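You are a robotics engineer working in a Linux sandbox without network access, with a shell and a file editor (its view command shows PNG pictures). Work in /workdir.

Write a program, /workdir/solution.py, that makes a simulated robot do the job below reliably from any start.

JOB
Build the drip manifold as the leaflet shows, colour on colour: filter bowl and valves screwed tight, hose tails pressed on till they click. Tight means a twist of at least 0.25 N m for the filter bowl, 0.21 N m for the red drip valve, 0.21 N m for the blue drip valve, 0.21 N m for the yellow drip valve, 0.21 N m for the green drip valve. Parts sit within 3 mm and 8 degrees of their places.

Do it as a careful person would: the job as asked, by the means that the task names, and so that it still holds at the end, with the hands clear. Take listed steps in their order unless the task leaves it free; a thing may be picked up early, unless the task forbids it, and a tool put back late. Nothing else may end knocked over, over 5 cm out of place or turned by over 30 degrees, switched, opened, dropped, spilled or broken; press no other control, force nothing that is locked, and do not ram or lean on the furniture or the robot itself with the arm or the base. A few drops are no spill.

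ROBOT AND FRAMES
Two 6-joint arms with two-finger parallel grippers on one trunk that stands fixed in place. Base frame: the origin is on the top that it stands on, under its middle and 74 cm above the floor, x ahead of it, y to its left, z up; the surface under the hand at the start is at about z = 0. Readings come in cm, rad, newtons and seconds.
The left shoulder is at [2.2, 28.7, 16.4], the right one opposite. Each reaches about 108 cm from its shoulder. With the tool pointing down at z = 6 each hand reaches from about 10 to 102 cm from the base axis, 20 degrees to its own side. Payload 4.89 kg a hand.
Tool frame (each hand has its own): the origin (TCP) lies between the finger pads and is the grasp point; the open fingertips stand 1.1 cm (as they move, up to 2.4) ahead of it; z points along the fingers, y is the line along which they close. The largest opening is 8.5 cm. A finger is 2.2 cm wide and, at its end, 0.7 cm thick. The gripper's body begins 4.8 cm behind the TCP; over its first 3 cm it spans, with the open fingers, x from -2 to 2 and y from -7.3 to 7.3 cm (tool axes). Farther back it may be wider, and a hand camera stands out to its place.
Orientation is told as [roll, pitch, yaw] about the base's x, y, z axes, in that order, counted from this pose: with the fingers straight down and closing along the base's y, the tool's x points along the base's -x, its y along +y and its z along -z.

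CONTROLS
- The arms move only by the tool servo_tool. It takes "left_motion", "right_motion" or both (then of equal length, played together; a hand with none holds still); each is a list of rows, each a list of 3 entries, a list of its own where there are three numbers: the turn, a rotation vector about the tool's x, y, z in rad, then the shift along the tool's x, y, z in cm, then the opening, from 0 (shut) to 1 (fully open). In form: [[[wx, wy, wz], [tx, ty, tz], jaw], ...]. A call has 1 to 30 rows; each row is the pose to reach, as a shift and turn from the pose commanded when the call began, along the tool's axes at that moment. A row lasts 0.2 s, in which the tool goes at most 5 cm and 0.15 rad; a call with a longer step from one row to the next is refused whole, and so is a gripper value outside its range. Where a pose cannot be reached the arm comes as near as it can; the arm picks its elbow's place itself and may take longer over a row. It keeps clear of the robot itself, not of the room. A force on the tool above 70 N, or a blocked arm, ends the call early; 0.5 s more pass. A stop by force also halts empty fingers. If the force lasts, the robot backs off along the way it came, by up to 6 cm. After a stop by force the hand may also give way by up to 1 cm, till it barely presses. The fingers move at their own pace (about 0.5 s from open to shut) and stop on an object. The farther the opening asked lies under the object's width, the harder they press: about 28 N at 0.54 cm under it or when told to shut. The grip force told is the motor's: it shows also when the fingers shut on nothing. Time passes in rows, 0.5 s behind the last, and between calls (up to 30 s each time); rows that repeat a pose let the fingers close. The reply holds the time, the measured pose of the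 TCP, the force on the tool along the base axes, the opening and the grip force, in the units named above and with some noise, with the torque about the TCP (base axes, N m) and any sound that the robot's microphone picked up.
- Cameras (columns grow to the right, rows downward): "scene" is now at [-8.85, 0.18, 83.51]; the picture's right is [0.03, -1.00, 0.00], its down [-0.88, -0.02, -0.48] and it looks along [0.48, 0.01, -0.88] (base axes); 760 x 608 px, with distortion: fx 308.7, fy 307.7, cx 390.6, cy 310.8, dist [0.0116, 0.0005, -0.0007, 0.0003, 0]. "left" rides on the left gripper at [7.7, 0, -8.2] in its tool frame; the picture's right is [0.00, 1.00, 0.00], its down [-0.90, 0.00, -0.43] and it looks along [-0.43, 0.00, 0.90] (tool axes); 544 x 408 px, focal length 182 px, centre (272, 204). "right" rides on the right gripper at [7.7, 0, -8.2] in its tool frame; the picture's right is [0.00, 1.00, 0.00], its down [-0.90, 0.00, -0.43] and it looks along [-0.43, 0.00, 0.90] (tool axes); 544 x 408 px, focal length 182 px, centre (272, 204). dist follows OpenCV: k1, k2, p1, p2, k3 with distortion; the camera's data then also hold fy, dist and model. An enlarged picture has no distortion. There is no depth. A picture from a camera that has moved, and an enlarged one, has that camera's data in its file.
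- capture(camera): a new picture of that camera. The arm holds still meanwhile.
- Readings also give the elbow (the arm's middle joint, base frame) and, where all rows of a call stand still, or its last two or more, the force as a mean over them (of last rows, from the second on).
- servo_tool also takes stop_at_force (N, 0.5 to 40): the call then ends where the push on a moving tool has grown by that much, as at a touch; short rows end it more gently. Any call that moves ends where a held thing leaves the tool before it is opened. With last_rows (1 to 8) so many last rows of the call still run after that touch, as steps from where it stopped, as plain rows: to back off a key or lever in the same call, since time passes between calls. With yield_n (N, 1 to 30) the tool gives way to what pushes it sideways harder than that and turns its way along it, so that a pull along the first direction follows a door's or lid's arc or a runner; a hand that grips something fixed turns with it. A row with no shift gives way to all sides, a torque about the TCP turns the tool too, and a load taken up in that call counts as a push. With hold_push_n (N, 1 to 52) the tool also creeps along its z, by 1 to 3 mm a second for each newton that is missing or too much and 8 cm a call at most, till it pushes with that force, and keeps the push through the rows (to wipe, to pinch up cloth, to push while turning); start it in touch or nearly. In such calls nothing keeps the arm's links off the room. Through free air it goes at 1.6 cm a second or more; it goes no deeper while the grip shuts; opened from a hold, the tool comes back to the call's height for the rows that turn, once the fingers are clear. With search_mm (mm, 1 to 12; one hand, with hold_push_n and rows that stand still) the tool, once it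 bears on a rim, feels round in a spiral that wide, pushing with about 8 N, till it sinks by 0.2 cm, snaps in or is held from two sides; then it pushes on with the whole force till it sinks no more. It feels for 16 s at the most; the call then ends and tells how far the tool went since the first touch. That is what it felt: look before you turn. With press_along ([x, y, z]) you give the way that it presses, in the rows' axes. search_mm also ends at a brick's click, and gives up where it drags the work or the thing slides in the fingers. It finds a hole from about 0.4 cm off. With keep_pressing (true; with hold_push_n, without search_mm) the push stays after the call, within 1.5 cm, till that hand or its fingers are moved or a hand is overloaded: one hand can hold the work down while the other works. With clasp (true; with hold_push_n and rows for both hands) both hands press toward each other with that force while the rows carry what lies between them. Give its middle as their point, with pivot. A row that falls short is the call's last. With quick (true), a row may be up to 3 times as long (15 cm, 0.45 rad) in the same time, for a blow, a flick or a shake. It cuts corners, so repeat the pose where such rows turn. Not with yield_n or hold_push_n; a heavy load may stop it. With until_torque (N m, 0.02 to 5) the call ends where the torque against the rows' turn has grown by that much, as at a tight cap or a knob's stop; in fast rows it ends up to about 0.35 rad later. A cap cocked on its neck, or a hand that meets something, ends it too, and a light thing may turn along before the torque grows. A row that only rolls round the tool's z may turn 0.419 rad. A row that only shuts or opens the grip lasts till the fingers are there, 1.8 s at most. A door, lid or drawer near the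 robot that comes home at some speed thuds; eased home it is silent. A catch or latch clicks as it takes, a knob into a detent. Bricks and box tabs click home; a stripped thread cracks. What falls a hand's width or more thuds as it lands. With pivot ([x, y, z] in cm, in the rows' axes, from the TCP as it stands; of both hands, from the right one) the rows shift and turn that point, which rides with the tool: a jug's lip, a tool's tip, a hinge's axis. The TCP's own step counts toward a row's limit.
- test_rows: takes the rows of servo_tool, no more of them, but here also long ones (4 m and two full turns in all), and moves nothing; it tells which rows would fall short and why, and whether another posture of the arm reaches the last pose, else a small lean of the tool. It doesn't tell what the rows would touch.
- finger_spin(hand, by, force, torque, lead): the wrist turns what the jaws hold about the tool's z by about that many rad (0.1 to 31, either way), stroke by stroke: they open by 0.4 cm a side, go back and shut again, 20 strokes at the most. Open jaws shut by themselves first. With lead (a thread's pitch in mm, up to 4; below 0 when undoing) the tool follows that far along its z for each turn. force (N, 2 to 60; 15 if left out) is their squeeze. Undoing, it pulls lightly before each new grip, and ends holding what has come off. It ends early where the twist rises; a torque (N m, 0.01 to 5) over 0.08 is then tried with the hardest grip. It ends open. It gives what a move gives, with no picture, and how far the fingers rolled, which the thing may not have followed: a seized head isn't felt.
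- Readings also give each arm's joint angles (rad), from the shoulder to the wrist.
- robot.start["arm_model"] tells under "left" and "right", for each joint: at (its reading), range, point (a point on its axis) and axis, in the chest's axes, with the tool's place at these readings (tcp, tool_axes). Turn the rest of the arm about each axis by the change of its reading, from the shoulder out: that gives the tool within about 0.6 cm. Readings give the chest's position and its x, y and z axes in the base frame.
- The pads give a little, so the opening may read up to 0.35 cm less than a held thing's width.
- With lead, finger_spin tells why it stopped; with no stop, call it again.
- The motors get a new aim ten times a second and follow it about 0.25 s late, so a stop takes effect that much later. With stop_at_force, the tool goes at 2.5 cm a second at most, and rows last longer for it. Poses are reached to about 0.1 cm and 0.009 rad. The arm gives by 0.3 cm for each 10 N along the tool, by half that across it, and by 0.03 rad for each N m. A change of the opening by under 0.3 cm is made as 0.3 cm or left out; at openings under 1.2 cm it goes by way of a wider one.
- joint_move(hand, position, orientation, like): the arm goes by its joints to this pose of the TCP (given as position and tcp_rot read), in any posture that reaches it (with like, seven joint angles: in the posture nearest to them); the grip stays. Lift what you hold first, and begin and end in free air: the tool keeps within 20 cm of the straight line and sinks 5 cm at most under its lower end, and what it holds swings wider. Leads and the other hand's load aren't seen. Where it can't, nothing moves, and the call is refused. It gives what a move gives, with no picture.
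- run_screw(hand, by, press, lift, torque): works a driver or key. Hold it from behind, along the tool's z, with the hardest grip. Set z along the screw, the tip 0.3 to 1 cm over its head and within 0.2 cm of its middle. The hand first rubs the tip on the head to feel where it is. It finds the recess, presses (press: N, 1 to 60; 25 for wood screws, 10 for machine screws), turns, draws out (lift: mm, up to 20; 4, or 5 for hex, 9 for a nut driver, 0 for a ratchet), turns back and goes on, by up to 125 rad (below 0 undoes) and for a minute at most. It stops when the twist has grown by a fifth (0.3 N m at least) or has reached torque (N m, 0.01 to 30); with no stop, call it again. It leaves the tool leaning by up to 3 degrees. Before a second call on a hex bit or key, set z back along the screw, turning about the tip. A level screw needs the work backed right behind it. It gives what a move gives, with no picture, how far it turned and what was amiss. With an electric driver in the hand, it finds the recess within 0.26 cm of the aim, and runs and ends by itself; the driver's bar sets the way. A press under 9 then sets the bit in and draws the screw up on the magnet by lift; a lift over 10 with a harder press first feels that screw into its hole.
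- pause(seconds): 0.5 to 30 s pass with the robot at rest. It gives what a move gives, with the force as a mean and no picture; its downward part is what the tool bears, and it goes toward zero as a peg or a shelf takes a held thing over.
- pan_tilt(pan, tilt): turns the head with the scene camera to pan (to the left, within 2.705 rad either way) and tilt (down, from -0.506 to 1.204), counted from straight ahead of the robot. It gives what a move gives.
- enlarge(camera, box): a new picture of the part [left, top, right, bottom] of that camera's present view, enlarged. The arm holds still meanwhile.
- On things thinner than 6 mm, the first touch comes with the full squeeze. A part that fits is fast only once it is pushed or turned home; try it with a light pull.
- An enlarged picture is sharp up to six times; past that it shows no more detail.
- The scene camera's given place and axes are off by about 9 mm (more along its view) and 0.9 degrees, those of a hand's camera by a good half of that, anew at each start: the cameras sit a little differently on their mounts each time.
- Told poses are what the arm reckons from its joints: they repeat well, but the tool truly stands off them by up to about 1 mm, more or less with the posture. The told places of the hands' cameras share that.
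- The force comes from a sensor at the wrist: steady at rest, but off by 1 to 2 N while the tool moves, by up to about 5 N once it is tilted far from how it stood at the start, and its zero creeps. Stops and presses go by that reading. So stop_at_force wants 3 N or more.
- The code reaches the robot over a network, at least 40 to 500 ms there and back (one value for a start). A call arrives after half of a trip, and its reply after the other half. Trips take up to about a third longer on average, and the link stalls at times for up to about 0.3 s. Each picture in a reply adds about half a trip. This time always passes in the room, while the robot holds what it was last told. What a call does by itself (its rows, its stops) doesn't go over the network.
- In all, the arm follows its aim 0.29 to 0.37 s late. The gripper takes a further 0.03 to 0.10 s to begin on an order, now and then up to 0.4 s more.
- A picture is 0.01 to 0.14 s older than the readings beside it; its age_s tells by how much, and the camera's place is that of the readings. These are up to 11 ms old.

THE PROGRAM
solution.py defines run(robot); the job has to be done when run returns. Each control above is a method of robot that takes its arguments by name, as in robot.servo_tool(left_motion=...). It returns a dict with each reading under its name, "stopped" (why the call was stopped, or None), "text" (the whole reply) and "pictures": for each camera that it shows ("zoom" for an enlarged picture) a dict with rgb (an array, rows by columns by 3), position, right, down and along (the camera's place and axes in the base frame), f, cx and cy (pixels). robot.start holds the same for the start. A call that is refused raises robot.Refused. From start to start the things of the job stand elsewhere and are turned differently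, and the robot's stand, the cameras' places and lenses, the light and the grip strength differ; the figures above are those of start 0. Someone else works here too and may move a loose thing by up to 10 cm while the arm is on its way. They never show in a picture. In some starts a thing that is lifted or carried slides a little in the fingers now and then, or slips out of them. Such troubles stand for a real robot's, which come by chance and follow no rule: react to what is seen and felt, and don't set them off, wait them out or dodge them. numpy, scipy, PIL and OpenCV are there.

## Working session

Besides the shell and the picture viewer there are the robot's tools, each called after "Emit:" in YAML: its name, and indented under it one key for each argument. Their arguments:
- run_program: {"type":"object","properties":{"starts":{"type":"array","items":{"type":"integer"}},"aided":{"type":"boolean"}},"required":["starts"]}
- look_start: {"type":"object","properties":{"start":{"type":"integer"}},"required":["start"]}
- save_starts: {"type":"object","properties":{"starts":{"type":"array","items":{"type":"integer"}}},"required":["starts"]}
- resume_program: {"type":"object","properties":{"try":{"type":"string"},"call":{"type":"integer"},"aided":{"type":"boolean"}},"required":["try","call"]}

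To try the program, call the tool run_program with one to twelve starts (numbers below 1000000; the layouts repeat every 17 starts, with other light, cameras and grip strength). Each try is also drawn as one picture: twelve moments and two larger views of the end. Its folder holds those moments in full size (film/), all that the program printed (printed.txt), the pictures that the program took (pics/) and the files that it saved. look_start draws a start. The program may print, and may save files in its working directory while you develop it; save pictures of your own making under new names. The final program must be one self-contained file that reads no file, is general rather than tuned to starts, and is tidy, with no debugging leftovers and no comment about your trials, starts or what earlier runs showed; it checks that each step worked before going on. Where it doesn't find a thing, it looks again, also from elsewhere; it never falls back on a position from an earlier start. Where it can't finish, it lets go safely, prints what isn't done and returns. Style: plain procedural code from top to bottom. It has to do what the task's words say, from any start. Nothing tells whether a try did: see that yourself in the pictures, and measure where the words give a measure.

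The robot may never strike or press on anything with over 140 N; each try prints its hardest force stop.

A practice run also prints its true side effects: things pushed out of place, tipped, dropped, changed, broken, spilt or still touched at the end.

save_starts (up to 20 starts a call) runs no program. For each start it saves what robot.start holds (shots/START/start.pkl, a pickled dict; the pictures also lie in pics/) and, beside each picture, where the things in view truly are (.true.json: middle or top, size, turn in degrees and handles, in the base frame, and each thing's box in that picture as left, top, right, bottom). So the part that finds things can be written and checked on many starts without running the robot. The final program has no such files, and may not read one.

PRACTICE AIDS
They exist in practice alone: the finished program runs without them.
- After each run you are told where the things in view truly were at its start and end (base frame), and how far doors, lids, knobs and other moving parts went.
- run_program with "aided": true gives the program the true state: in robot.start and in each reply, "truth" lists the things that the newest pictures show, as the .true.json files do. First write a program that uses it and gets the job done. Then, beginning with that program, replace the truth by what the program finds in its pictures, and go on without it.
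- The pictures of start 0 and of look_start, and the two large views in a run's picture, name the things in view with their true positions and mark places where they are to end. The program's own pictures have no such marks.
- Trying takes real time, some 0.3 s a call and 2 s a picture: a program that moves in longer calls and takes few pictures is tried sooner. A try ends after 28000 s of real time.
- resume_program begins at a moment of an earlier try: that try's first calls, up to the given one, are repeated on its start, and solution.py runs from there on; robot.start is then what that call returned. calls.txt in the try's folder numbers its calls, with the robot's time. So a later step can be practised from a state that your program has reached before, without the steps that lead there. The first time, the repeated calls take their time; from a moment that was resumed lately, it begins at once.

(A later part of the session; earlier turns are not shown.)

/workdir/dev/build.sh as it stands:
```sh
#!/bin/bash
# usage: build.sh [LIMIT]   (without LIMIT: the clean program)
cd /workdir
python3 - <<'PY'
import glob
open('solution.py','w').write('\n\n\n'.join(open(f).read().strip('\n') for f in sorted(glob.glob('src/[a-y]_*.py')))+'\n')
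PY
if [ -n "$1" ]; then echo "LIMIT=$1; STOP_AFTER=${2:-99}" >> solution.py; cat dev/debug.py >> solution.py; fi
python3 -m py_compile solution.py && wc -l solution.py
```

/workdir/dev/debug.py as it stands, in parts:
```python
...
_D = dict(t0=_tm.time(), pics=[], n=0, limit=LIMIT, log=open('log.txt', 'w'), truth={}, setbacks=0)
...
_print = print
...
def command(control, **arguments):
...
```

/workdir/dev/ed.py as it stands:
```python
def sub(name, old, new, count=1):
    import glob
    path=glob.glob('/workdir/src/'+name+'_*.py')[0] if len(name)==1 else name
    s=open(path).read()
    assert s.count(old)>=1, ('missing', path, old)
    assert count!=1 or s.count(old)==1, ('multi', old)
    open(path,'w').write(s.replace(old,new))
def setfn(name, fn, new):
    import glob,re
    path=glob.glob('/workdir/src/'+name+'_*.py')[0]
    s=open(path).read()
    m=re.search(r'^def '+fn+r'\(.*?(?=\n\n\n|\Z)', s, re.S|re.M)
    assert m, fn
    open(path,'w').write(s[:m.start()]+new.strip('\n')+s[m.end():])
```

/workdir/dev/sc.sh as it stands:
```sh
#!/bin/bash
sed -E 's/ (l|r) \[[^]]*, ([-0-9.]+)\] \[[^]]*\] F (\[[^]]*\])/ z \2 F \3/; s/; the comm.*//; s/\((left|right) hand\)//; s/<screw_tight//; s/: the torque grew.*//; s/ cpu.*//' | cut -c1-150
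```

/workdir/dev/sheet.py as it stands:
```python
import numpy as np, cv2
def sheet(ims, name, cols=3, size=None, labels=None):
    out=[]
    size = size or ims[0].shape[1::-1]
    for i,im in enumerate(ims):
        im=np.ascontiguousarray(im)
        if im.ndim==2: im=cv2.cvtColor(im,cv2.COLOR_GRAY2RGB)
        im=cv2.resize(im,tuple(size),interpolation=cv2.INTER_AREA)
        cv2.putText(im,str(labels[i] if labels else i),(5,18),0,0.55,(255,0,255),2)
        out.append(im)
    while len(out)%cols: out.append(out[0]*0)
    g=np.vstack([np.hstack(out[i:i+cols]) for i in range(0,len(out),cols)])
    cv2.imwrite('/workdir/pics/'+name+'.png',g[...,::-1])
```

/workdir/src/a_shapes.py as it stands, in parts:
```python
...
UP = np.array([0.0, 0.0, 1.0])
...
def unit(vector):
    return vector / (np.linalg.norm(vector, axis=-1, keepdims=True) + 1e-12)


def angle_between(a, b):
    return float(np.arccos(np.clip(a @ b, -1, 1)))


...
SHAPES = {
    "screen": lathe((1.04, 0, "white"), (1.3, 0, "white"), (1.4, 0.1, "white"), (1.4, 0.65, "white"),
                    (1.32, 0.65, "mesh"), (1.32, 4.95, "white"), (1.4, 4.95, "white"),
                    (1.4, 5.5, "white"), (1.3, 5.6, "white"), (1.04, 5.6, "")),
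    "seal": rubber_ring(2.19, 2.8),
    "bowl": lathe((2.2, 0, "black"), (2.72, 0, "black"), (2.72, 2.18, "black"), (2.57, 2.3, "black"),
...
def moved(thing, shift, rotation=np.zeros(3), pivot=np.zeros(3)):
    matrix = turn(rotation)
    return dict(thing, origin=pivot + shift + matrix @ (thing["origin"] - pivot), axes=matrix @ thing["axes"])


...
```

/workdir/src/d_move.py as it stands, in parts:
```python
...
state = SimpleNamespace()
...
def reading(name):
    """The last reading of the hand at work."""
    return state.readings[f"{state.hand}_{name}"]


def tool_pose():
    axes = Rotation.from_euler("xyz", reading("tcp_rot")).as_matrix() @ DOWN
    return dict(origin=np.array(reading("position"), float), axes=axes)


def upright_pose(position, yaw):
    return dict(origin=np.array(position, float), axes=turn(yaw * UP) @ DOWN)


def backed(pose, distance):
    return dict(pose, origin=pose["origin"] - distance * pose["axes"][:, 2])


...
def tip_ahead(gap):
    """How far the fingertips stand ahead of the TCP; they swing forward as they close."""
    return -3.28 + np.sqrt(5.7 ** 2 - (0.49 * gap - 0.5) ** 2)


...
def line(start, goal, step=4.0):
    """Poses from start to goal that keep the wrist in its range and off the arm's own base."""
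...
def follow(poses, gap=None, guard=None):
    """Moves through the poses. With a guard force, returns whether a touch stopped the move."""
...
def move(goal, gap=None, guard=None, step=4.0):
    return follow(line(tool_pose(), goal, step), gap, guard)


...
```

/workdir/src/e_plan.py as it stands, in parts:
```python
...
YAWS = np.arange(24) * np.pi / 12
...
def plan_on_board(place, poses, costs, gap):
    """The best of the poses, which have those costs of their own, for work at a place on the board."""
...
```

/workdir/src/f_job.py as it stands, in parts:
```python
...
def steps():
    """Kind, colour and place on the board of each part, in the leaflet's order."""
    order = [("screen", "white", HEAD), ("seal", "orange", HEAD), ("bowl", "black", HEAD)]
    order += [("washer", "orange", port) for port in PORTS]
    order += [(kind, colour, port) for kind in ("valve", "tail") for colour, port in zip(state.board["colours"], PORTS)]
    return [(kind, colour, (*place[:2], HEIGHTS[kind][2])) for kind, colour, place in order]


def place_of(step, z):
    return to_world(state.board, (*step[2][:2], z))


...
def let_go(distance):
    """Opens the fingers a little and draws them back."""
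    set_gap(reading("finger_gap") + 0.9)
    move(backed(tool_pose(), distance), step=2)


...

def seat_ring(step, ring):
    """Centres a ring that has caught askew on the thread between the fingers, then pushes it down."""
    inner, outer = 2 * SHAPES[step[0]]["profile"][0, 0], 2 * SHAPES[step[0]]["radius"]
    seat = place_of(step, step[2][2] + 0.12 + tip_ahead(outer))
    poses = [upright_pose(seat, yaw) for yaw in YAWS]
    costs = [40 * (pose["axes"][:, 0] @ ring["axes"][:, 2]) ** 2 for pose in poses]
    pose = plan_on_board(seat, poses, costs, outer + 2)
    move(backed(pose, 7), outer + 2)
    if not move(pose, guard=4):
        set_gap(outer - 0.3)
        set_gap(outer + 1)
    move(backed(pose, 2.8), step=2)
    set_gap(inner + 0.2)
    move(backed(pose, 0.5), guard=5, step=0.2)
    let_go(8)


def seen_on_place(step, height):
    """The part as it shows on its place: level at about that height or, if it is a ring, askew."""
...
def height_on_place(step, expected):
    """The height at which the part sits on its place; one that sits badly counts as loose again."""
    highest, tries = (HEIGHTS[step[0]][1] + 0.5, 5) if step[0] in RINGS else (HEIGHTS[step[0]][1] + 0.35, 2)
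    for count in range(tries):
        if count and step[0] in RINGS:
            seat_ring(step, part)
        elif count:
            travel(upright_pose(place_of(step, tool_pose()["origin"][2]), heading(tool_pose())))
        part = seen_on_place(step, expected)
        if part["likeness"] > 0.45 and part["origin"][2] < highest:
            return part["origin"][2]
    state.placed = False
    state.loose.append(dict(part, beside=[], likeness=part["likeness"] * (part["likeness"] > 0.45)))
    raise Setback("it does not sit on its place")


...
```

```bash
cd /workdir && cat src/a_shapes.py; cat dev/debug.py; cat dev/r1.py dev/rbuild.py
```

```text
"""Builds the drip manifold: screen, seal, bowl, washers, valves, hose tails.

Lengths are in cm, angles in rad. Every part is a solid of revolution whose pose is
found by fitting its outline and its colours to the pictures of the hand cameras.
"""
from types import SimpleNamespace

import cv2
import numpy as np
from scipy.spatial.transform import Rotation

# ---------------------------------------------------------------- geometry

UP = np.array([0.0, 0.0, 1.0])
DOWN = np.diag([-1.0, 1.0, -1.0])
COLOURS = ("green", "yellow", "blue", "red")


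def turn(vector):
    return Rotation.from_rotvec(vector).as_matrix()


def unit(vector):
    return vector / (np.linalg.norm(vector, axis=-1, keepdims=True) + 1e-12)


def angle_between(a, b):
    return float(np.arccos(np.clip(a @ b, -1, 1)))


def swing(a, b):
    """Rotation vector of the shortest turn from direction a to direction b."""
    return unit(np.cross(a, b) + [1e-9, 0, 0]) * angle_between(a, b)


def grid(xs, ys, zs):
    return np.stack(np.meshgrid(xs, ys, zs, indexing="ij"), -1).reshape(-1, 3).astype(float)


def span(low, high, step):
    return np.linspace(low, high, int(np.ceil((high - low) / step)) + 1)


def circle(radius, z, count):
    angles = np.arange(count) * 2 * np.pi / count
    return np.c_[radius * np.cos(angles), radius * np.sin(angles), np.full(count, z)]


def lathe(*corners):
    """Solid of revolution from its section: (radius, height, paint up to the next corner)."""
    profile = np.array([c[:2] for c in corners], float)
    paints = [c[2] for c in corners]
    sides = np.roll(profile, -1, 0) - profile
    lengths = np.hypot(*sides.T)
    normals = np.c_[sides[:, 1], -sides[:, 0]] / lengths[:, None]
    points, facing, areas, point_paints = [], [], [], []
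    for corner, side, length, normal, paint in zip(profile, sides, lengths, normals, paints):
        rings = int(np.ceil(length / 0.5))
        for share in (np.arange(rings) + 0.5) / rings:
            radius, z = corner + share * side
            count = max(4, int(14 * radius))
            points.append(circle(radius, z, count))
            facing.append(circle(normal[0], normal[1], count))
            areas += [2 * np.pi * radius * length / rings / count] * count
            point_paints += [paint] * count
    section = np.zeros((1000, 400), np.uint8)
    cv2.fillPoly(section, [np.int32(np.round(100 * profile + [0, 100]))], 1)
    return dict(profile=profile, paints=paints, sides=sides, lengths=lengths, normals=normals,
                points=np.vstack(points), facing=np.vstack(facing), areas=np.array(areas),
                point_paints=np.array(point_paints), radius=profile[:, 0].max(),
                height=profile[:, 1].max(), section=cv2.erode(section, np.ones((3, 3), np.uint8)))


def rubber_ring(inner, outer, height=0.36, bevel=0.06):
    corners = ((inner, bevel), (inner + bevel, 0), (outer - bevel, 0), (outer, bevel),
               (outer, height - bevel), (outer - bevel, height), (inner + bevel, height), (inner, height - bevel))
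    return lathe(*((radius, z, "own") for radius, z in corners))


# The paint "own" stands for the colour of the part; "" is a face of no certain look.
SHAPES = {
    "screen": lathe((1.04, 0, "white"), (1.3, 0, "white"), (1.4, 0.1, "white"), (1.4, 0.65, "white"),
                    (1.32, 0.65, "mesh"), (1.32, 4.95, "white"), (1.4, 4.95, "white"),
                    (1.4, 5.5, "white"), (1.3, 5.6, "white"), (1.04, 5.6, "")),
    "seal": rubber_ring(2.19, 2.8),
    "bowl": lathe((2.2, 0, "black"), (2.72, 0, "black"), (2.72, 2.18, "black"), (2.57, 2.3, "black"),
                  (2.56, 5.67, "black"), (2.42, 6.32, "black"), (1.5, 6.8, "black"), (0, 6.8, ""),
                  (0, 6.3, "black"), (2.2, 5.7, "black")),
    "washer": rubber_ring(1.065, 1.63),
    "valve": lathe((1.13, 0, "own"), (1.6, 0, "own"), (1.6, 1.8, "black"), (1.2, 2.22, "black"),
                   (1.19, 3.77, "black"), (1.35, 3.84, "black"), (1.35, 4.01, "black"),
                   (0.8, 4.01, "grey"), (0.8, 5.56, "grey"), (0.65, 5.8, "grey"), (0.44, 5.8, ""),
                   (0.44, 1.6, ""), (1.13, 1.6, "")),
    "tail": lathe((0.85, 0, "own"), (1.44, 0, "own"), (1.44, 2.15, "grey"), (1.29, 2.77, "grey"),
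                  (0.57, 3.17, "grey"), (0.57, 5.0, "grey"), (0.39, 5.0, ""), (0.39, 2.2, ""),
                  (0.85, 2.2, "")),
    "port": lathe((0, 5.8, ""), (1.6, 5.8, ""), (1.6, 6.24, "own"), (1.05, 6.24, "grey"),
                  (1.05, 7.53, "grey"), (0.91, 7.88, "grey"), (0, 7.88, "")),
    "head": lathe((1.43, 5.5, ""), (2.7, 5.5, ""), (2.7, 6.2, ""), (2.1, 6.2, "grey"),
                  (2.1, 7.52, "grey"), (2.05, 7.64, "grey"), (1.55, 7.64, "grey"), (1.43, 7.49, "")),
    "gauge": lathe((0, 7.22, ""), (1.72, 7.22, ""), (1.72, 7.23, "white"), (0, 7.23, "")),
}
RINGS = ("seal", "washer")
REVERSIBLE = (*RINGS, "screen")
LEVER_Z = 3.0

# The board, in its own frame: the origin is on the table under its middle.
BOARD_HALF = (8.0, 13.5)
BOARD_TOP, PIPE_TOP = 2.12, 5.6
PORTS = [np.array([-3.39, y, 0.0]) for y in (-9.9, -3.3, 3.3, 9.9)]
HEAD = np.array([4.61, 6.6, 0.0])
GAUGE = np.array([4.61, -5.5, 0.0])
PATCH_X, PATCH_HALF = (-7.8, -6.38), 2.41
# The leaflet, in its own frame: the origin is the middle of its lower edge.
LEAFLET_HALF, LEAFLET_DEPTH, LEAFLET_FOOT = 21.0, 19.3, 0.45
LEAFLET_RISE = np.array([14.85, 0.0, 25.75])


def solid(kind, colour, origin, axes):
    return dict(kind=kind, colour=colour, origin=np.array(origin, float), axes=axes)


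def to_world(thing, points):
    return thing["origin"] + np.asarray(points) @ thing["axes"].T


def to_local(thing, points):
    return (np.asarray(points) - thing["origin"]) @ thing["axes"]


def compose(frame, thing):
    """A thing given in the frame, told in the base frame."""
    return dict(thing, origin=to_world(frame, thing["origin"]), axes=frame["axes"] @ thing["axes"])


def relative(frame, thing):
    """A thing given in the base frame, told in the frame."""
    return dict(thing, origin=to_local(frame, thing["origin"]), axes=frame["axes"].T @ thing["axes"])


def name_of(part):
    return part["kind"], part["colour"]


def skin(part):
    return to_world(part, SHAPES[part["kind"]]["points"])


def middle(part):
    return to_world(part, UP * SHAPES[part["kind"]]["height"] / 2)


def moved(thing, shift, rotation=np.zeros(3), pivot=np.zeros(3)):
    matrix = turn(rotation)
    return dict(thing, origin=pivot + shift + matrix @ (thing["origin"] - pivot), axes=matrix @ thing["axes"])


def inside(part, points):
    """Which points lie in the material of the part."""
    local = to_local(part, points)
    rows = np.clip(np.round(100 * local[..., 2] + 100), 0, 999).astype(int)
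    columns = np.clip(np.round(100 * np.hypot(local[..., 0], local[..., 1])), 0, 399).astype(int)
    return SHAPES[part["kind"]]["section"][rows, columns] > 0


def hidden(points, eye, parts):
    """Which points the parts hide from the eye."""
    steps = 0.1 + 0.06 * np.arange(36) + 0.006 * np.arange(36) ** 2
    rays = points[:, None] + unit(eye - points)[:, None] * steps[:, None]
    covered = np.zeros(len(points), bool)
    for part in parts:
        covered |= inside(part, rays).any(1)
    return covered


def outline(part, eye):
    """Points and tangents of the part's edges as the eye sees them."""
    shape = SHAPES[part["kind"]]
    local_eye = to_local(part, eye)
    distance, bearing = np.hypot(*local_eye[:2]) + 1e-9, np.arctan2(local_eye[1], local_eye[0])
    points, tangents = [np.zeros((0, 3))], [np.zeros((0, 3))]
    for i, (radius, z) in enumerate(shape["profile"]):
        paints, side, normal = [shape["paints"][i - 1], shape["paints"][i]], shape["sides"][i], shape["normals"][i]
        if radius > 0 and any(paints):
            ring = circle(1, 0, int(24 * radius))
            sight = np.c_[ring @ local_eye - radius, np.full(len(ring), local_eye[2] - z)]
            facing = sight @ shape["normals"][[i - 1, i]].T / np.linalg.norm(local_eye)
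            rim = (facing.prod(1) < 0) & (shape["normals"][i - 1] @ side < 0)
            seam = (facing * shape["lengths"][[i - 1, i]] > 0.07).all(1) & (paints[0] != paints[1])
            points.append(ring[rim | seam] * radius + z * UP)
            tangents.append(np.cross(UP, ring[rim | seam]))
        if paints[1] and normal[0] > 0.01:
            cosine = (normal @ (radius, z) - normal[1] * local_eye[2]) / (normal[0] * distance)
            count = int(shape["lengths"][i] / 0.25) if abs(cosine) < 1 else 0
            for sign in (-1, 1) if count else ():
                angle = bearing + sign * np.arccos(cosine)
                plane = np.array([[np.cos(angle), np.sin(angle), 0], UP])
                points.append(((radius, z) + np.outer((np.arange(count) + 0.5) / count, side)) @ plane)
                tangents.append(np.tile(unit(side) @ plane, (count, 1)))
    points, tangents = to_world(part, np.vstack(points)), np.vstack(tangents) @ part["axes"].T
    seen = ~hidden(points, eye, [part, *part.get("beside", [])])
    return points[seen], tangents[seen]


def surface(part, eye):
    """Points, paints and apparent areas of the part's faces as the eye sees them."""
    shape = SHAPES[part["kind"]]
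    points = skin(part)
    cosines = (shape["facing"] @ part["axes"].T * unit(eye - points)).sum(1)
    seen = np.flatnonzero((cosines > 0.1) & (shape["point_paints"] != ""))
    seen = seen[~hidden(points[seen], eye, [part, *part.get("beside", [])])]
    paints = np.where(shape["point_paints"] == "own", str(part["colour"]), shape["point_paints"])
    return points[seen], paints[seen], (shape["areas"] * cosines)[seen]


def polyline(thing, corners, step):
    """Points and tangents along straight edges given in the thing's frame."""
    corners = to_world(thing, corners)
    points, tangents = [], []
    for a, b in zip(corners[:-1], corners[1:]):
        count = int(np.linalg.norm(b - a) / step)
        points += [a + (b - a) * (k + 0.5) / count for k in range(count)]
        tangents += [unit(b - a)] * count
    return np.array(points), np.array(tangents)


def fittings(board):
    """The ports, the filter head and the gauge of the board, and the parts mounted so far."""
    places = [("port", colour, port) for colour, port in zip(board["colours"], PORTS)]
    places += [("head", None, HEAD), ("gauge", None, GAUGE), *board["mounted"]]
    return [solid(kind, colour, to_world(board, place), board["axes"]) for kind, colour, place in places]


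def board_outline(board, eye):
    solids = fittings(board)
    pieces = [outline(one, eye) for one in solids]
    for port in PORTS:
        corners = [(PATCH_X[i], port[1] + j * PATCH_HALF, BOARD_TOP)
                   for i, j in ((0, -1), (0, 1), (1, 1), (1, -1), (0, -1))]
        pieces.append(polyline(board, corners, 0.45))
    points, tangents = (np.vstack(column) for column in zip(*pieces))
    seen = ~hidden(points, eye, solids)
    return points[seen], tangents[seen]


def leaflet_outline(leaflet, eye):
    side = np.array([0, LEAFLET_HALF, 0])
    return polyline(leaflet, [side + 0.6 * LEAFLET_RISE, side, -side, -side + 0.6 * LEAFLET_RISE], 0.5)


# ---- development only
import pickle as _pk, time as _tm, sys as _sys, traceback as _tb, copy as _cp
np.set_printoptions(precision=2, suppress=True, linewidth=200)
_D = dict(t0=_tm.time(), pics=[], n=0, limit=LIMIT, log=open('log.txt', 'w'), truth={}, setbacks=0)
class _Watchdog(BaseException): pass
_print = print
def dbg(*a):
    _print(f"[{_D['n']} {getattr(state, 'readings', {}).get('time_s')}]", *a, file=_D['log'], flush=True)
def print(*a):
    dbg('PRINT', *a)
    if str(a[0]).startswith('Setback'): _D['setbacks'] += 1 + 10 * ('tight' in a[0])
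    elif not str(a[0]).startswith('Mounting'): _print(*a)
_command = command
def command(control, **arguments):
    if _tm.time() - _D['t0'] > _D['limit'] or _D['n'] > 4000: raise _Watchdog()
    f = _sys._getframe(1); names = []
    while f and len(names) < 7 and f.f_code.co_name not in ('run', 'mount', 'attempt'): names.append(f.f_code.co_name); f = f.f_back
    tag = '<'.join([n for n in names if n not in ('servo', 'follow', 'look', 'wrapped', '<listcomp>', '<genexpr>')][:3])
    r = _command(control, **arguments); _D['n'] += 1; h = state.hand
    for t in r.get('truth') or []: _D['truth'][t['name'] + (str(np.round(t['centre'])) if 'washer' in t['name'] else '')] = dict(t, n=_D['n'])
    if control == 'enlarge':
        p = dict(r['pictures']['zoom'])
        p.update(cam=h, tag=tag, n=_D['n'], truth=r.get('truth'), tool=tool_pose(), fix=state.fixes[h].copy(), gap=reading('finger_gap'), **_cp.deepcopy(dict(held=state.held, board=state.board, loose=state.loose, leaflet=state.leaflet)))
        p['rgb'] = cv2.imencode('.jpg', p['rgb'], [cv2.IMWRITE_JPEG_QUALITY, 97, cv2.IMWRITE_JPEG_SAMPLING_FACTOR, cv2.IMWRITE_JPEG_SAMPLING_FACTOR_444])[1]
        _D['pics'].append(p); _D['last'] = r.get('truth'); dbg('  .pic', len(_D['pics']) - 1, tag)
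    elif control == 'capture': pass
    elif control == 'test_rows':
        dbg('  .test', tag, r['text'][:200].replace('\n', ' | '))
    else:
        extra = [l[:150] for l in r['text'].split('\n') if not l.startswith(('left_', 'right_', 'chest', 'head', 'time_s')) and 'joints allow' not in l and 'stops so far' not in l]
        dbg('  .', tag, h[0], r[h + '_position'], r[h + '_tcp_rot'], 'F', r[h + '_force'], 'Tz', r[h + '_torque'][2], 'g', r[h + '_finger_gap'], r[h + '_finger_force'], 'j6', r[h + '_joint angles'][-1], *extra)
    return r
def _err(part):
    key = {'valve': 'drip valve'}.get(part['kind'], part['kind'])
    ts = [t for t in _D.get('last') or [] if key in t['name'] and (part['kind'] not in ('valve', 'tail') or part['colour'] in t['name'])]
    text = f"{part['colour']} {part['kind']} mid {middle(part)} tilt {np.degrees(angle_between(UP, part['axes'][:, 2])):.1f} like {part.get('likeness', -1):.2f}"
    if ts:
        t = min(ts, key=lambda t: np.linalg.norm(middle(part) - t['centre']))
        text += f" ERR {middle(part) - t['centre']} ttilt {t.get('tilt')}"
    return text
def _wrap(name, after):
    inner = globals()[name]
    def wrapped(*a, **k):
        c = _tm.process_time(); r = inner(*a, **k)
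        try: text = after(r, *a, **k)
        except Exception as e: text = 'dbg failed ' + repr(e)
        if text is not None: dbg(name.upper(), text, f'cpu {_tm.process_time() - c:.1f}')
        return r
    globals()[name] = wrapped
def _boardtext():
    b = state.board; ts = [t for t in _D.get('last') or [] if 'board' in t['name'] or 'manifold' in t['name']]
    return f"{b['origin']} yaw {np.degrees(np.arctan2(b['axes'][1, 0], b['axes'][0, 0])):.2f}" + ''.join(f" TRUE {t['centre']} {t['yaw']}" for t in ts[:1])
def _rated(r, *a):
    _D['best'] = max(_D.get('best', 0), r['likeness'])
def _best():
    b = _D.get('best', 0); _D['best'] = 0; return f' best {b:.2f}'
def _sup(r, *a): _D['sup'] = r
_wrap('rated', _rated); _wrap('edge_support', _sup); _wrap('look', lambda *a: _best() and None)
_wrap('calibrate', lambda r, *a: f'fix {r[1] * [1, 1, 1, 100, 100, 100]} support {r[2]:.2f}')
_wrap('take_stock', lambda r, *a: ' '.join(f"{p['colour'][0]}{p['kind'][:2]}{p['likeness']:.2f}" for p in state.loose))
_wrap('locate', lambda r, *a: _err(r))
_wrap('check_board', lambda r: _boardtext() + f" support {_D['sup']:.2f}")
_wrap('check_grip', lambda r: _err(compose(tool_pose(), state.held)) + f" inhand {state.held['origin']} {state.held['axes'][:, 2]}" + _best())
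_wrap('plan_grasp', lambda r, *a: f"slant {r['slant']} w {r['width']} cost {r['cost']:.1f} at {r['pose']['origin']} lean {attitude(r['pose'])[0]} twist {attitude(r['pose'])[1]:.2f}")
_wrap('plan_set_down', lambda r, *a: f"at {r['origin']} lean {attitude(r)[0]} part tilt {angle_between(UP, compose(r, state.held)['axes'][:, 2]):.2f}")
_wrap('pick', lambda r, *a: f"inhand {state.held['origin']} {state.held['axes'][:, 2]}")
def _snap(r, *a):
    _D.setdefault('snaps', {})[_D['n']] = _cp.deepcopy({k: v for k, v in vars(state).items() if k not in ('robot', 'readings')}); return f"resume at {_D['n']}"
_wrap('tighten', lambda r, *a: f'{r:.2f} zero {a[1]}')
_wrap('seen_on_place', lambda r, *a: _err(r))
_wrap('mount', _snap); _wrap('get_bearings', _snap)
_mount = mount
def mount(step):
    if len(state.board['mounted']) >= globals().get('STOP_AFTER', 99) or _D['setbacks'] > 9: raise _Watchdog()
    _mount(step)
_run = run
def run(robot):
    try: _run(robot)
    except _Watchdog: _print('WATCHDOG')
    except Exception: _print(_tb.format_exc()[-900:]); dbg(_tb.format_exc())
    finally:
        _pk.dump(_D['pics'], open('pics.pkl', 'wb')); _pk.dump(_D.get('snaps'), open('snaps.pkl', 'wb')); _D['log'].close()
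        _print('real', round(_tm.time() - _D['t0']), 'cpu', round(_tm.process_time()), 'pics', len(_D['pics']), 'setbacks', _D['setbacks'], 'mounted', len((state.board or {}).get('mounted', [])))
def tr(tag):
    ring=seen_on_place(steps()[1],6.2); t=[t for t in _D['last'] if 'seal' in t['name']][0]
    _print(tag,np.round(t['centre']-place_of(steps()[1],0),2),t['tilt']); return ring,t['tilt']
def lift_low(step,ring):
    low=unit(ring['axes'][:,2]*(1,1,0)); outer=5.6
    seat=place_of(step,6.2+0.22+tip_ahead(outer))
    poses=[upright_pose(seat,np.arctan2(low[1],low[0])+s*np.pi/2) for s in (-1,1)]
    pose=plan_on_board(seat,poses,[0,0],outer+2)
    move(backed(pose,7),outer+2); move(pose,guard=4); set_gap(outer+0.4)
    p=moved(pose,-0.36*low); move(p,step=0.15); _print('F',reading('force'))
    follow([moved(p,z*UP) for z in (0.25,0.5,0.75,1.0,1.1)]); _print('F',reading('force'))
    let_go(8)
def drag_high(step,ring):
    low=unit(ring['axes'][:,2]*(1,1,0)); gap=3.9
    seat=place_of(step,8.0+tip_ahead(gap))+0.25*low
    poses=[upright_pose(seat,np.arctan2(low[1],low[0])+s*np.pi/2) for s in (-1,1)]
    pose=plan_on_board(seat,poses,[0,0],gap)
    move(backed(pose,6),gap); move(backed(pose,1),guard=4); move(backed(pose,-1),guard=3,step=0.15); _print('F',reading('force'),reading('position'))
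    here=tool_pose(); servo(rows_through(here,[moved(here,-d*low) for d in (0,0.1,0.2,0.3,0.4,0.5,0.6)],gap),hold_push_n=4); _print('F',reading('force'),reading('position'))
    move(backed(pose,7))
def go():
    step=steps()[1]; ring,t=tr('start')
    for f in ORDER:
        if t<3: break
        f(step,ring); ring,t=tr(f.__name__)
ORDER=[lift_low,lift_low,drag_high,drag_high]
# usage: rbuild.py RUN CALL script.py LIMIT : solution.py = program + debug + state at CALL + script (defines go())
import sys,pickle,zlib,base64,os
run,call,script,limit=sys.argv[1:5]; call=int(call)
os.system(f'/workdir/dev/build.sh {limit}')
S=pickle.load(open(f'/workdir/runs/{run}/snaps.pkl','rb')); k=max(n for n in S if n<=call); s=S[k]
P=[p for p in pickle.load(open(f'/workdir/runs/{run}/pics.pkl','rb')) if k<p['n']<=call]
if P: p=P[-1]; s.update(board=p['board'],loose=p['loose'],held=p['held'],hand=p['cam'])
open('/workdir/solution.py','a').write(f'''
import zlib,base64
_S={base64.b64encode(zlib.compress(pickle.dumps(s)))!r}
{open(script).read()}
def _run(robot):
    vars(state).update(_pk.loads(zlib.decompress(base64.b64decode(_S)))); state.robot=robot; state.readings={{}}
    command('pause',seconds=0.5); state.gaps[state.hand]=0 if state.held else reading('finger_gap')
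    go()
''')
```

```bash
cd /workdir && cat > dev/r2.py <<'EOF'
def tr(tag):
    ring=seen_on_place(steps()[1],6.2); t=[t for t in _D['last'] if 'seal' in t['name']][0]
    _print(tag,np.round(t['centre']-place_of(steps()[1],0),2),t['tilt']); return ring,t['tilt']
def peek(tag):
    r=command('capture',camera='scene'); t=[t for t in r.get('truth') or [] if 'seal' in t['name']]
    if not t: r=command('capture',camera=state.hand); t=[t for t in r.get('truth') or [] if 'seal' in t['name']]
    _print('  ',tag,*[(np.round(t['centre']-place_of(steps()[1],0),2),t['tilt']) for t in t],reading('force'),np.round(tool_pose()['origin']-place_of(steps()[1],0),2))
def wipe_low(step,ring):
    low=unit(ring['axes'][:,2]*(1,1,0)); gap=7.2; _print('low',low)
    seat=place_of(step,5.9+tip_ahead(gap))
    poses=[upright_pose(seat,np.arctan2(low[1],low[0])+s*np.pi/2) for s in (-1,1)]
    pose=plan_on_board(seat,poses,[0,0],gap)
    move(backed(pose,7),gap); move(pose,guard=4); peek('down')
    p=moved(pose,-(gap/2-2.62)*low); move(p,step=0.2); peek('pushed')
    for z in (0.4,0.8,1.2,1.6):
        move(moved(p,z*UP),step=0.2); peek(f'up {z}')
    move(moved(pose,1.6*UP)); move(backed(pose,9))
def go():
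    step=steps()[1]; ring,t=tr('start')
    for f in ORDER:
        if t<3: break
        f(step,ring); ring,t=tr(f.__name__)
ORDER=[wipe_low,wipe_low]
EOF
python3 dev/rbuild.py 019_start63 155 dev/r2.py 300; grep -n "SEEN_ON\|Setback" runs/019_start51/log.txt | head; grep -n "SEEN_ON\|Setback" runs/019_start63/log.txt | head -5;  grep -n "SEEN_ON\|Setback" runs/019_start56/log.txt | head -5
```

```text
1686 solution.py
109:[96 136.3] SEEN_ON_PLACE white screen mid [36.76  8.59  8.99] tilt 0.3 like 0.81 ERR [-0.14 -0.01 -0.01] ttilt 0 cpu 0.2
172:[146 193.1] SEEN_ON_PLACE orange seal mid [37.35  8.51  7.36] tilt 25.0 like 0.87 ERR [-0.15  0.01 -0.04] ttilt 26 cpu 0.3
188:[160 215.3] SEEN_ON_PLACE orange seal mid [37.25  8.44  7.36] tilt 24.8 like 0.89 ERR [-0.15  0.04 -0.14] ttilt 25 cpu 0.3
203:[173 231.8] SEEN_ON_PLACE orange seal mid [37.16  8.41  7.37] tilt 23.6 like 0.90 ERR [-0.14  0.01 -0.03] ttilt 24 cpu 0.3
218:[186 248.1] SEEN_ON_PLACE orange seal mid [37.06  8.47  7.37] tilt 22.4 like 0.90 ERR [-0.14 -0.03 -0.03] ttilt 23 cpu 0.3
233:[199 264.9] SEEN_ON_PLACE orange seal mid [36.98  8.48  7.37] tilt 22.7 like 0.92 ERR [-0.12 -0.02 -0.03] ttilt 22 cpu 0.3
234:[199 264.9] PRINT Setback: it does not sit on its place
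246:[208 277.6] PRINT Setback: there is no room to grip it
258:[217 287.7] PRINT Setback: there is no room to grip it
270:[226 297.6] PRINT Setback: there is no room to grip it
114:[101 154.7] SEEN_ON_PLACE white screen mid [36.78  9.78  8.97] tilt 0.4 like 0.80 ERR [-0.02  0.08 -0.03] ttilt 0 cpu 0.2
181:[155 221.1] SEEN_ON_PLACE orange seal mid [37.38  9.72  7.36] tilt 24.2 like 0.87 ERR [-0.12  0.12 -0.14] ttilt 26 cpu 0.3
196:[168 239.3] SEEN_ON_PLACE orange seal mid [37.2   9.53  7.36] tilt 23.8 like 0.92 ERR [-0.1   0.13 -0.04] ttilt 25 cpu 0.3
211:[181 256.7] SEEN_ON_PLACE orange seal mid [37.16  9.58  7.36] tilt 23.4 like 0.90 ERR [-0.04  0.08 -0.04] ttilt 24 cpu 0.3
226:[194 273.7] SEEN_ON_PLACE orange seal mid [37.14  9.58  7.36] tilt 23.3 like 0.90 ERR [-0.06  0.08 -0.04] ttilt 23 cpu 0.3
113:[100 157.7] SEEN_ON_PLACE white screen mid [43.05 19.94  9.01] tilt 0.4 like 0.78 ERR [0.05 0.04 0.01] ttilt 0 cpu 0.2
180:[154 229.2] SEEN_ON_PLACE orange seal mid [42.67 19.85  7.36] tilt 23.7 like 0.91 ERR [ 0.07  0.05 -0.04] ttilt 23 cpu 0.3
195:[167 250.8] SEEN_ON_PLACE orange seal mid [42.8  19.83  7.37] tilt 17.5 like 0.88 ERR [ 0.1   0.03 -0.13] ttilt 18 cpu 0.3
210:[180 269.3] SEEN_ON_PLACE orange seal mid [43.06 19.99  6.26] tilt 0.3 like 0.80 ERR [ 0.06 -0.01 -0.14] ttilt 0 cpu 0.3
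250:[210 310.2] SEEN_ON_PLACE black bowl mid [43.09 19.98 10.73] tilt 0.4 like 0.87 ERR [ 0.09 -0.02  0.13] ttilt 0 cpu 0.2
```

Emit:
resume_program:
  try: "019_start63"
  call: 155
  aided: true

```text
start 63: the program ran to its end; ended at 247 s after 24 calls; force stops 0; side effects: none; picture: runs/021_start63/film.png
truly, at the start (base frame, cm): manifold board middle [32.4, 3.0, 4.0], turned -89.0 degrees; filter seal middle [44.8, 23.5, 1.9], turned -90.0 degrees; filter screen middle [51.3, 43.0, 2.8], turned 41.0 degrees; valve washer middle [36.8, 31.0, 1.9], turned -90.0 degrees; valve washer middle [36.8, 23.5, 1.9], turned -90.0 degrees; valve washer middle [29.8, 31.0, 1.9], turned -90.0 degrees; valve washer middle [29.8, 23.5, 1.9], turned -90.0 degrees; filter bowl middle [51.7, 35.4, 3.9], turned -72.0 degrees; red drip valve middle [32.9, -29.2, 3.8], turned 145.0 degrees; red hose tail middle [30.2, -17.8, 3.4], turned 108.0 degrees; blue drip valve middle [43.6, -8.5, 1.4], turned 157.0 degrees; blue hose tail middle [32.4, -41.5, 3.4], turned -45.0 degrees; yellow drip valve middle [44.7, -47.5, 1.4], turned 24.0 degrees; yellow hose tail middle [41.1, -19.6, 3.4], turned 170.0 degrees; green drip valve middle [37.8, -39.4, 3.8], turned -17.0 degrees; green hose tail middle [39.5, -28.3, 3.4], turned -149.0 degrees
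truly, at the end (base frame, cm): manifold board middle [32.3, 3.1, 4.0], turned -89.0 degrees; filter seal middle [36.9, 9.7, 6.4], turned -60.0 degrees; filter screen middle [36.8, 9.7, 9.0], turned 72.0 degrees; valve washer middle [36.8, 31.0, 1.9], turned -90.0 degrees; valve washer middle [36.8, 23.5, 1.9], turned -90.0 degrees; valve washer middle [29.8, 31.0, 1.9], turned -90.0 degrees; valve washer middle [29.8, 23.5, 1.9], turned -90.0 degrees; filter bowl middle [51.7, 35.4, 3.9], turned -72.0 degrees; red drip valve middle [32.9, -29.2, 3.8], turned 145.0 degrees; red hose tail middle [30.2, -17.8, 3.4], turned 108.0 degrees; blue drip valve middle [43.6, -8.5, 1.4], turned 157.0 degrees; blue hose tail middle [32.4, -41.5, 3.4], turned -45.0 degrees; yellow drip valve middle [44.7, -47.5, 1.4], turned 24.0 degrees; yellow hose tail middle [41.1, -19.6, 3.4], turned 170.0 degrees; green drip valve middle [37.8, -39.4, 3.8], turned -17.0 degrees; green hose tail middle [39.5, -28.3, 3.4], turned -149.0 degrees
start [ 0.67 -0.17  7.5 ] 26
low [ 0.98 -0.19  0.  ]
   down (array([ 0.67, -0.17,  7.5 ]), 26) [0.4, 0.5, 0.0] [-0.01 -0.03  7.44]
   pushed (array([-0.03, -0.07,  7.  ]), 11) [3.0, 0.5, 0.3] [-0.91  0.15  7.44]
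   up 0.4 (array([-0.13, -0.07,  6.6 ]), 4) [2.7, -0.1, -1.9] [-0.97  0.18  7.79]
   up 0.8 (array([-0.03, -0.07,  6.8 ]), 9) [0.9, 0.2, -0.9] [-0.93  0.19  8.29]
   up 1.2 (array([-0.03, -0.07,  7.  ]), 12) [3.5, -0.5, -2.2] [-0.97  0.16  8.65]
   up 1.6 (array([ 0.07, -0.07,  6.4 ]), 0) [0.2, 0.3, -0.5] [-0.97  0.17  9.12]
wipe_low [ 0.16 -0.15  6.4 ] 0
real 32 cpu 1 pics 4 setbacks 0 mounted 1
```

```bash
cd /workdir && python3 - <<'EOF'
import sys; sys.path.insert(0,'dev')
from ed import *
setfn('f','seat_ring','''def wipe_level(step, ring):
    """Frees a ring that hangs askew on the thread: one finger pushes its low side in and wipes it upward."""
    low, radius = unit(ring["axes"][:, 2] * (1, 1, 0)), SHAPES[step[0]]["radius"]
    gap = 2 * (radius + 0.8)
    below = place_of(step, step[2][2] - 0.3 + tip_ahead(gap))
    poses = [upright_pose(below, np.arctan2(low[1], low[0]) + yaw) for yaw in YAWS]
    pose = plan_on_board(below, poses, [40 * (pose["axes"][:, 0] @ low) ** 2 for pose in poses], gap)
    move(backed(pose, 7), gap)
    if not move(pose, guard=4):
        inward = -0.98 * np.sign(pose["axes"][:, 1] @ low) * pose["axes"][:, 1]
        corners = [moved(pose, shift) for shift in (0, inward, inward + 1.8 * UP, 1.8 * UP)]
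        follow([pose for a, b in zip(corners, corners[1:]) for pose in line(a, b, 0.2)], guard=12)
    move(backed(pose, 9), step=2)


def push_down(step):
    """Pushes a ring that is stuck on the thread down with both fingertips."""
    gap = 2 * SHAPES[step[0]]["profile"][0, 0] + 0.3
    seat = place_of(step, step[2][2] + 0.4 + tip_ahead(gap))
    pose = plan_on_board(seat, [upright_pose(seat, yaw) for yaw in YAWS], 0 * YAWS, gap)
    state.tried.append(pose["axes"])
    move(backed(pose, 7), gap)
    move(backed(pose, 2.5), guard=5)
    move(pose, guard=8, step=0.2)
    let_go(8)
''')
sub('f','''            seat_ring(step, part)
''','''            wipe_level(step, part) if angle_between(part["axes"][:, 2], UP) > 0.25 else push_down(step)
''')
EOF
cat > dev/r2.py <<'EOF'
def go():
    state.placed=True
    _print(height_on_place(steps()[1],6.2))
EOF
python3 dev/rbuild.py 019_start51 146 dev/r2.py 300
```

```text
1696 solution.py
```

Emit:
resume_program:
  try: "019_start51"
  call: 146
  aided: true

```text
start 51: the program ran to its end; ended at 214 s after 13 calls; force stops 0; side effects: none; picture: runs/022_start51/film.png
truly, at the start (base frame, cm): manifold board middle [32.3, 2.0, 4.0], turned -90.0 degrees; filter seal middle [44.8, 23.5, 1.9], turned -90.0 degrees; filter screen middle [42.7, 37.3, 3.7], turned 103.0 degrees; valve washer middle [36.8, 31.0, 1.9], turned -90.0 degrees; valve washer middle [36.8, 23.5, 1.9], turned -90.0 degrees; valve washer middle [29.8, 31.0, 1.9], turned -90.0 degrees; valve washer middle [29.8, 23.5, 1.9], turned -90.0 degrees; filter bowl middle [33.6, 38.4, 4.3], turned -16.0 degrees; red drip valve middle [52.7, -47.5, 1.4], turned 114.0 degrees; red hose tail middle [40.7, -20.1, 3.4], turned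 106.0 degrees; blue drip valve middle [45.6, 14.2, 2.9], turned 167.0 degrees; blue hose tail middle [38.8, -46.7, 1.5], turned -9.0 degrees; yellow drip valve middle [35.7, -33.9, 3.8], turned -76.0 degrees; yellow hose tail middle [35.1, -25.7, 3.4], turned 65.0 degrees; green drip valve middle [46.0, -24.0, 3.8], turned 160.0 degrees; green hose tail middle [52.8, -31.7, 1.4], turned -99.0 degrees
truly, at the end (base frame, cm): manifold board middle [32.2, 2.0, 4.0], turned -90.0 degrees; filter seal middle [36.9, 8.7, 6.4], turned -79.0 degrees; filter screen middle [36.9, 8.7, 9.0], turned 168.0 degrees; valve washer middle [36.8, 31.0, 1.9], turned -90.0 degrees; valve washer middle [36.8, 23.5, 1.9], turned -90.0 degrees; valve washer middle [29.8, 31.0, 1.9], turned -90.0 degrees; valve washer middle [29.8, 23.5, 1.9], turned -90.0 degrees; filter bowl middle [33.6, 38.4, 4.3], turned -16.0 degrees; red drip valve middle [52.7, -47.5, 1.4], turned 114.0 degrees; red hose tail middle [40.7, -20.1, 3.4], turned 106.0 degrees; blue drip valve middle [45.6, 14.2, 2.9], turned 167.0 degrees; blue hose tail middle [38.8, -46.7, 1.5], turned -9.0 degrees; yellow drip valve middle [35.7, -33.9, 3.8], turned -76.0 degrees; yellow hose tail middle [35.1, -25.7, 3.4], turned 65.0 degrees; green drip valve middle [46.0, -24.0, 3.8], turned 160.0 degrees; green hose tail middle [52.8, -31.7, 1.4], turned -99.0 degrees
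6.209424671748341
real 161 cpu 1 pics 4 setbacks 0 mounted 1
```

```bash
cd /workdir && cat runs/022_start51/log.txt | dev/sc.sh; cat dev/t9.py
```

```text
[1 194.4]   . _run z 18.3 F [0.0, 1.0, 0.3] Tz 0.02 g 1.73 0.1 j6 2.002
[2 195.5]   . check_board<seen_on_place<height_on_place z 18.3 F [-0.1, 0.9, -0.1] Tz 0.02 g 1.73 0.0 j6 2.002
[3 195.5]   .pic 0 check_board<seen_on_place<height_on_place
[3 195.5] CHECK_BOARD [32.2   1.97  0.  ] yaw 0.11 TRUE [32.3, 2.0, 4.0] -90.0 support 0.87
[4 195.5]   .pic 1 look_at<seen_on_place<height_on_place
[4 195.5] SEEN_ON_PLACE orange seal mid [37.36  8.51  7.36] tilt 24.9 like 0.87 ERR [-0.14  0.01 -0.04] ttilt 26
[5 195.5]   .test reachable<cheapest_reachable<plan_on_board every row is in reach
[6 201.1]   . move<wipe_level<height_on_place z 15.08 F [0.3, 0.2, 0.0] Tz -0.01 g 7.25 0.2 j6 -0.764
[7 202.6]   . move<wipe_level<height_on_place z 14.45 F [0.3, 0.5, 0.4] Tz 0.02 g 7.25 0.1 j6 -1.271
[8 206.1]   . move<wipe_level<height_on_place z 7.48 F [-0.1, 0.7, 1.0] Tz 0.01 g 7.25 0.0 j6 -1.267
[9 210.7]   . wipe_level<height_on_place<go z 9.2 F [-0.1, 0.3, 0.2] Tz 0.01 g 7.25 0.1 j6 -1.271
[10 212.2]   . move<wipe_level<height_on_place z 16.53 F [0.5, 0.3, 0.2] Tz -0.01 g 7.25 0.1 j6 -1.269
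[11 213.3]   . check_board<seen_on_place<height_on_place z 16.51 F [0.3, 0.8, 0.4] Tz -0.01 g 7.25 0.0 j6 -1.269
[12 213.3]   .pic 2 check_board<seen_on_place<height_on_place
[12 213.3] CHECK_BOARD [32.17  2.01  0.  ] yaw 0.57 TRUE [32.2, 2.0, 4.0] -90.0 support 0.85
[13 213.3]   .pic 3 look_at<seen_on_place<height_on_place
[13 213.3] SEEN_ON_PLACE orange seal mid [36.73  8.65  6.39] tilt 0.3 like 0.63 ERR [-0.17 -0.05 -0.01] ttilt 0
# offline planner test on the scans of run 009
from lib import *
import lib
FIX=pickle.load(open('dev/fix9.pkl','rb')); ims=[]; lab=[]
start=pickle.load(open('shots/0/start.pkl','rb'))
lib.reachable=lambda poses: all(np.linalg.norm(backed(p,24.2)['origin'][:2]-state.bases[state.hand])>25.4 for p in poses)
def setpose(p,gap):
    h=state.hand; state.readings[h+'_position']=p['origin']; state.readings[h+'_tcp_rot']=Rotation.from_matrix(p['axes']@DOWN).as_euler('xyz'); state.readings[h+'_finger_gap']=gap
try: W=pickle.load(open('dev/w10.pkl','rb'))
except Exception: W={}
for s in [int(a) for a in sys.argv[1:]] or S9:
    begin(SimpleNamespace(start=start)); t0=time.time()
    if s not in W:
        P=load(s,'009')[:12]; V=[make_view(p,FIX[s,p['cam']]) for p in P]; state.board=FIX[s,'board']; state.leaflet=detect_leaflet(V)
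        state.loose=[dict(solid(k,c,-50*UP,np.eye(3)),likeness=0) for k,c,_ in steps()]; take_stock(V); state.bare=bare_table(V); T=truths(P); out=[]
        for p in state.loose:
            sh=[v for v in V if in_picture(v,middle(p))]; p.update(refined(p,sh,True))
            t=min([t for t in T if kc(t['name'])==name_of(p)],key=lambda t:np.linalg.norm(middle(p)-t['centre'])); e=np.linalg.norm(middle(p)-t['centre']); dt=np.degrees(angle_between(UP,p['axes'][:,2]))-t['tilt']
            if e>0.3 or abs(dt)>4: out.append((name_of(p),round(e,2),round(dt)))
            if p['kind']=='valve':
                p['lever']=lever_direction(p,sh)
                if t['tilt']<3: out.append('L%d'%((np.degrees(np.arctan2(p['lever'][1],p['lever'][0]))-t['yaw']+90+180)%360-180))
        print(s,round(time.time()-t0),out); W[s]=(state.board,state.leaflet,state.loose,state.bare); pickle.dump(W,open('dev/w10.pkl','wb'))
    state.board,state.leaflet,loose,state.bare=pickle.loads(pickle.dumps(W[s])); state.loose=list(loose); out=[]; t0=time.time()
    im=cv2.applyColorMap(np.uint8(np.clip(height_map()*20,0,255)),cv2.COLORMAP_VIRIDIS)[...,::-1].copy()
    for step,p in zip(steps(),loose):
        state.hand='left' if p['origin'][1]>18 else 'right'; txt=p['colour'][0]+p['kind'][0]
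        for k in range(4):
            try:
                g=plan_grasp(p,wall_grasps if p["kind"]=="seal" else grasps); txt+=f" {g['slant']}w{g['width']}/{np.linalg.norm(attitude(g['pose'])[0]):.2f}/c{g['cost']:.1f}"
                state.loose=[o for o in state.loose if o is not p]; setpose(g['pose'],g['width']); state.held=relative(g['pose'],solid(*name_of(p),p['origin'],p['axes']))
                if held_slant()<END_ON: plan_placing(place_of(step,HEIGHTS[step[0]][1])); break
                d=plan_set_down(); p=compose(d,state.held); txt+=f" ->({middle(p)[0]:.0f},{middle(p)[1]:.0f},t{angle_between(p['axes'][:,2],UP):.2f})"
                if p['axes'][2,2]>0.9: p=solid(*name_of(p),p['origin']*(1,1,0),np.eye(3))
                state.loose.append(p); state.held=None
                a,b=(tuple(int(v) for v in cells(x))[::-1] for x in (d['origin'],backed(d,15)['origin'])); cv2.circle(im,a,5,(255,0,0),-1); cv2.line(im,a,b,(255,0,0),2)
            except Setback as e: txt+=' FAIL '+str(e); break
        state.held=None; state.board['mounted'].append(step)
        if k or g['cost']>1 or 'FAIL' in txt: out.append(txt)
    print(s,s%17,round(time.time()-t0),' | '.join(out),flush=True); ims.append(im[::-1,::-1]); lab.append(s)
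sheet(ims,'a',3,(600,375),lab)
```

```bash
cd /workdir
python3 dev/t9.py 40; ls shots/6 shots/6/pics; cat dev/lib.py | head -80
```

```text
40 6 7 gv FAIL there is no room to grip it | yv -0.77w3.2/0.94/c4.5 ->(59,-21,t0.17) 0w3.2/0.00/c0.0 | bt -1.57w2.88/0.03/c5.8 ->(50,-39,t1.57) 1.1w2.88/0.47/c4.2 ->(50,-39,t0.17) 0w2.88/0.00/c0.0
shots/6:
pics
start.pkl

shots/6/pics:
000_left.json
000_left.png
000_left.true.json
000_right.json
000_right.png
000_right.true.json
000_scene.json
000_scene.png
000_scene.true.json
import sys,pickle,glob,time; sys.path.insert(0,'/workdir/dev')
from sheet import sheet
paint_maps=lambda rgb:None
for f in sorted(glob.glob('/workdir/src/[a-y]_*.py')): exec(compile(open(f).read(),f,'exec'))
np.set_printoptions(precision=3, suppress=True, linewidth=200)
STARTS=[18,19,21,22,23,25,26,27,29,30,32,33]
def load(s,run='007'):
    P=pickle.load(open(f'/workdir/runs/{run}_start{s}/pics.pkl','rb'))
    for p in P:
        if p['rgb'].ndim<3: p['rgb']=cv2.imdecode(p['rgb'],1)
    return P
S9=[34,35,36,37,39,40,42,43,46,47,49,50]
def truths(P):
    T={}
    for p in P:
        for t in p['truth'] or []: T[t['name']+(str(t['centre']) if 'washer' in t['name'] else '')]=t
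    return list(T.values())
def kc(n):
    k=[k for k in('screen','seal','bowl','washer','drip valve','tail') if k in n]
    if not k: return None,None
    k=k[0].split()[-1]; return k,(n.split()[0] if k in('valve','tail') else {'screen':'white','bowl':'black'}.get(k,'orange'))
def draw(v,X,im=None,col=(0,255,255),k=2):
    if im is None: im=cv2.resize(np.clip(v['rgb'],0,255).astype(np.uint8),None,fx=k,fy=k,interpolation=cv2.INTER_CUBIC)
    for u in (project(v,X)+.5)*k-.5:
        if np.all(np.abs(u)<5000): cv2.circle(im,tuple(int(x) for x in np.round(u*8)),9,col,-1,cv2.LINE_AA,3)
    return im
```

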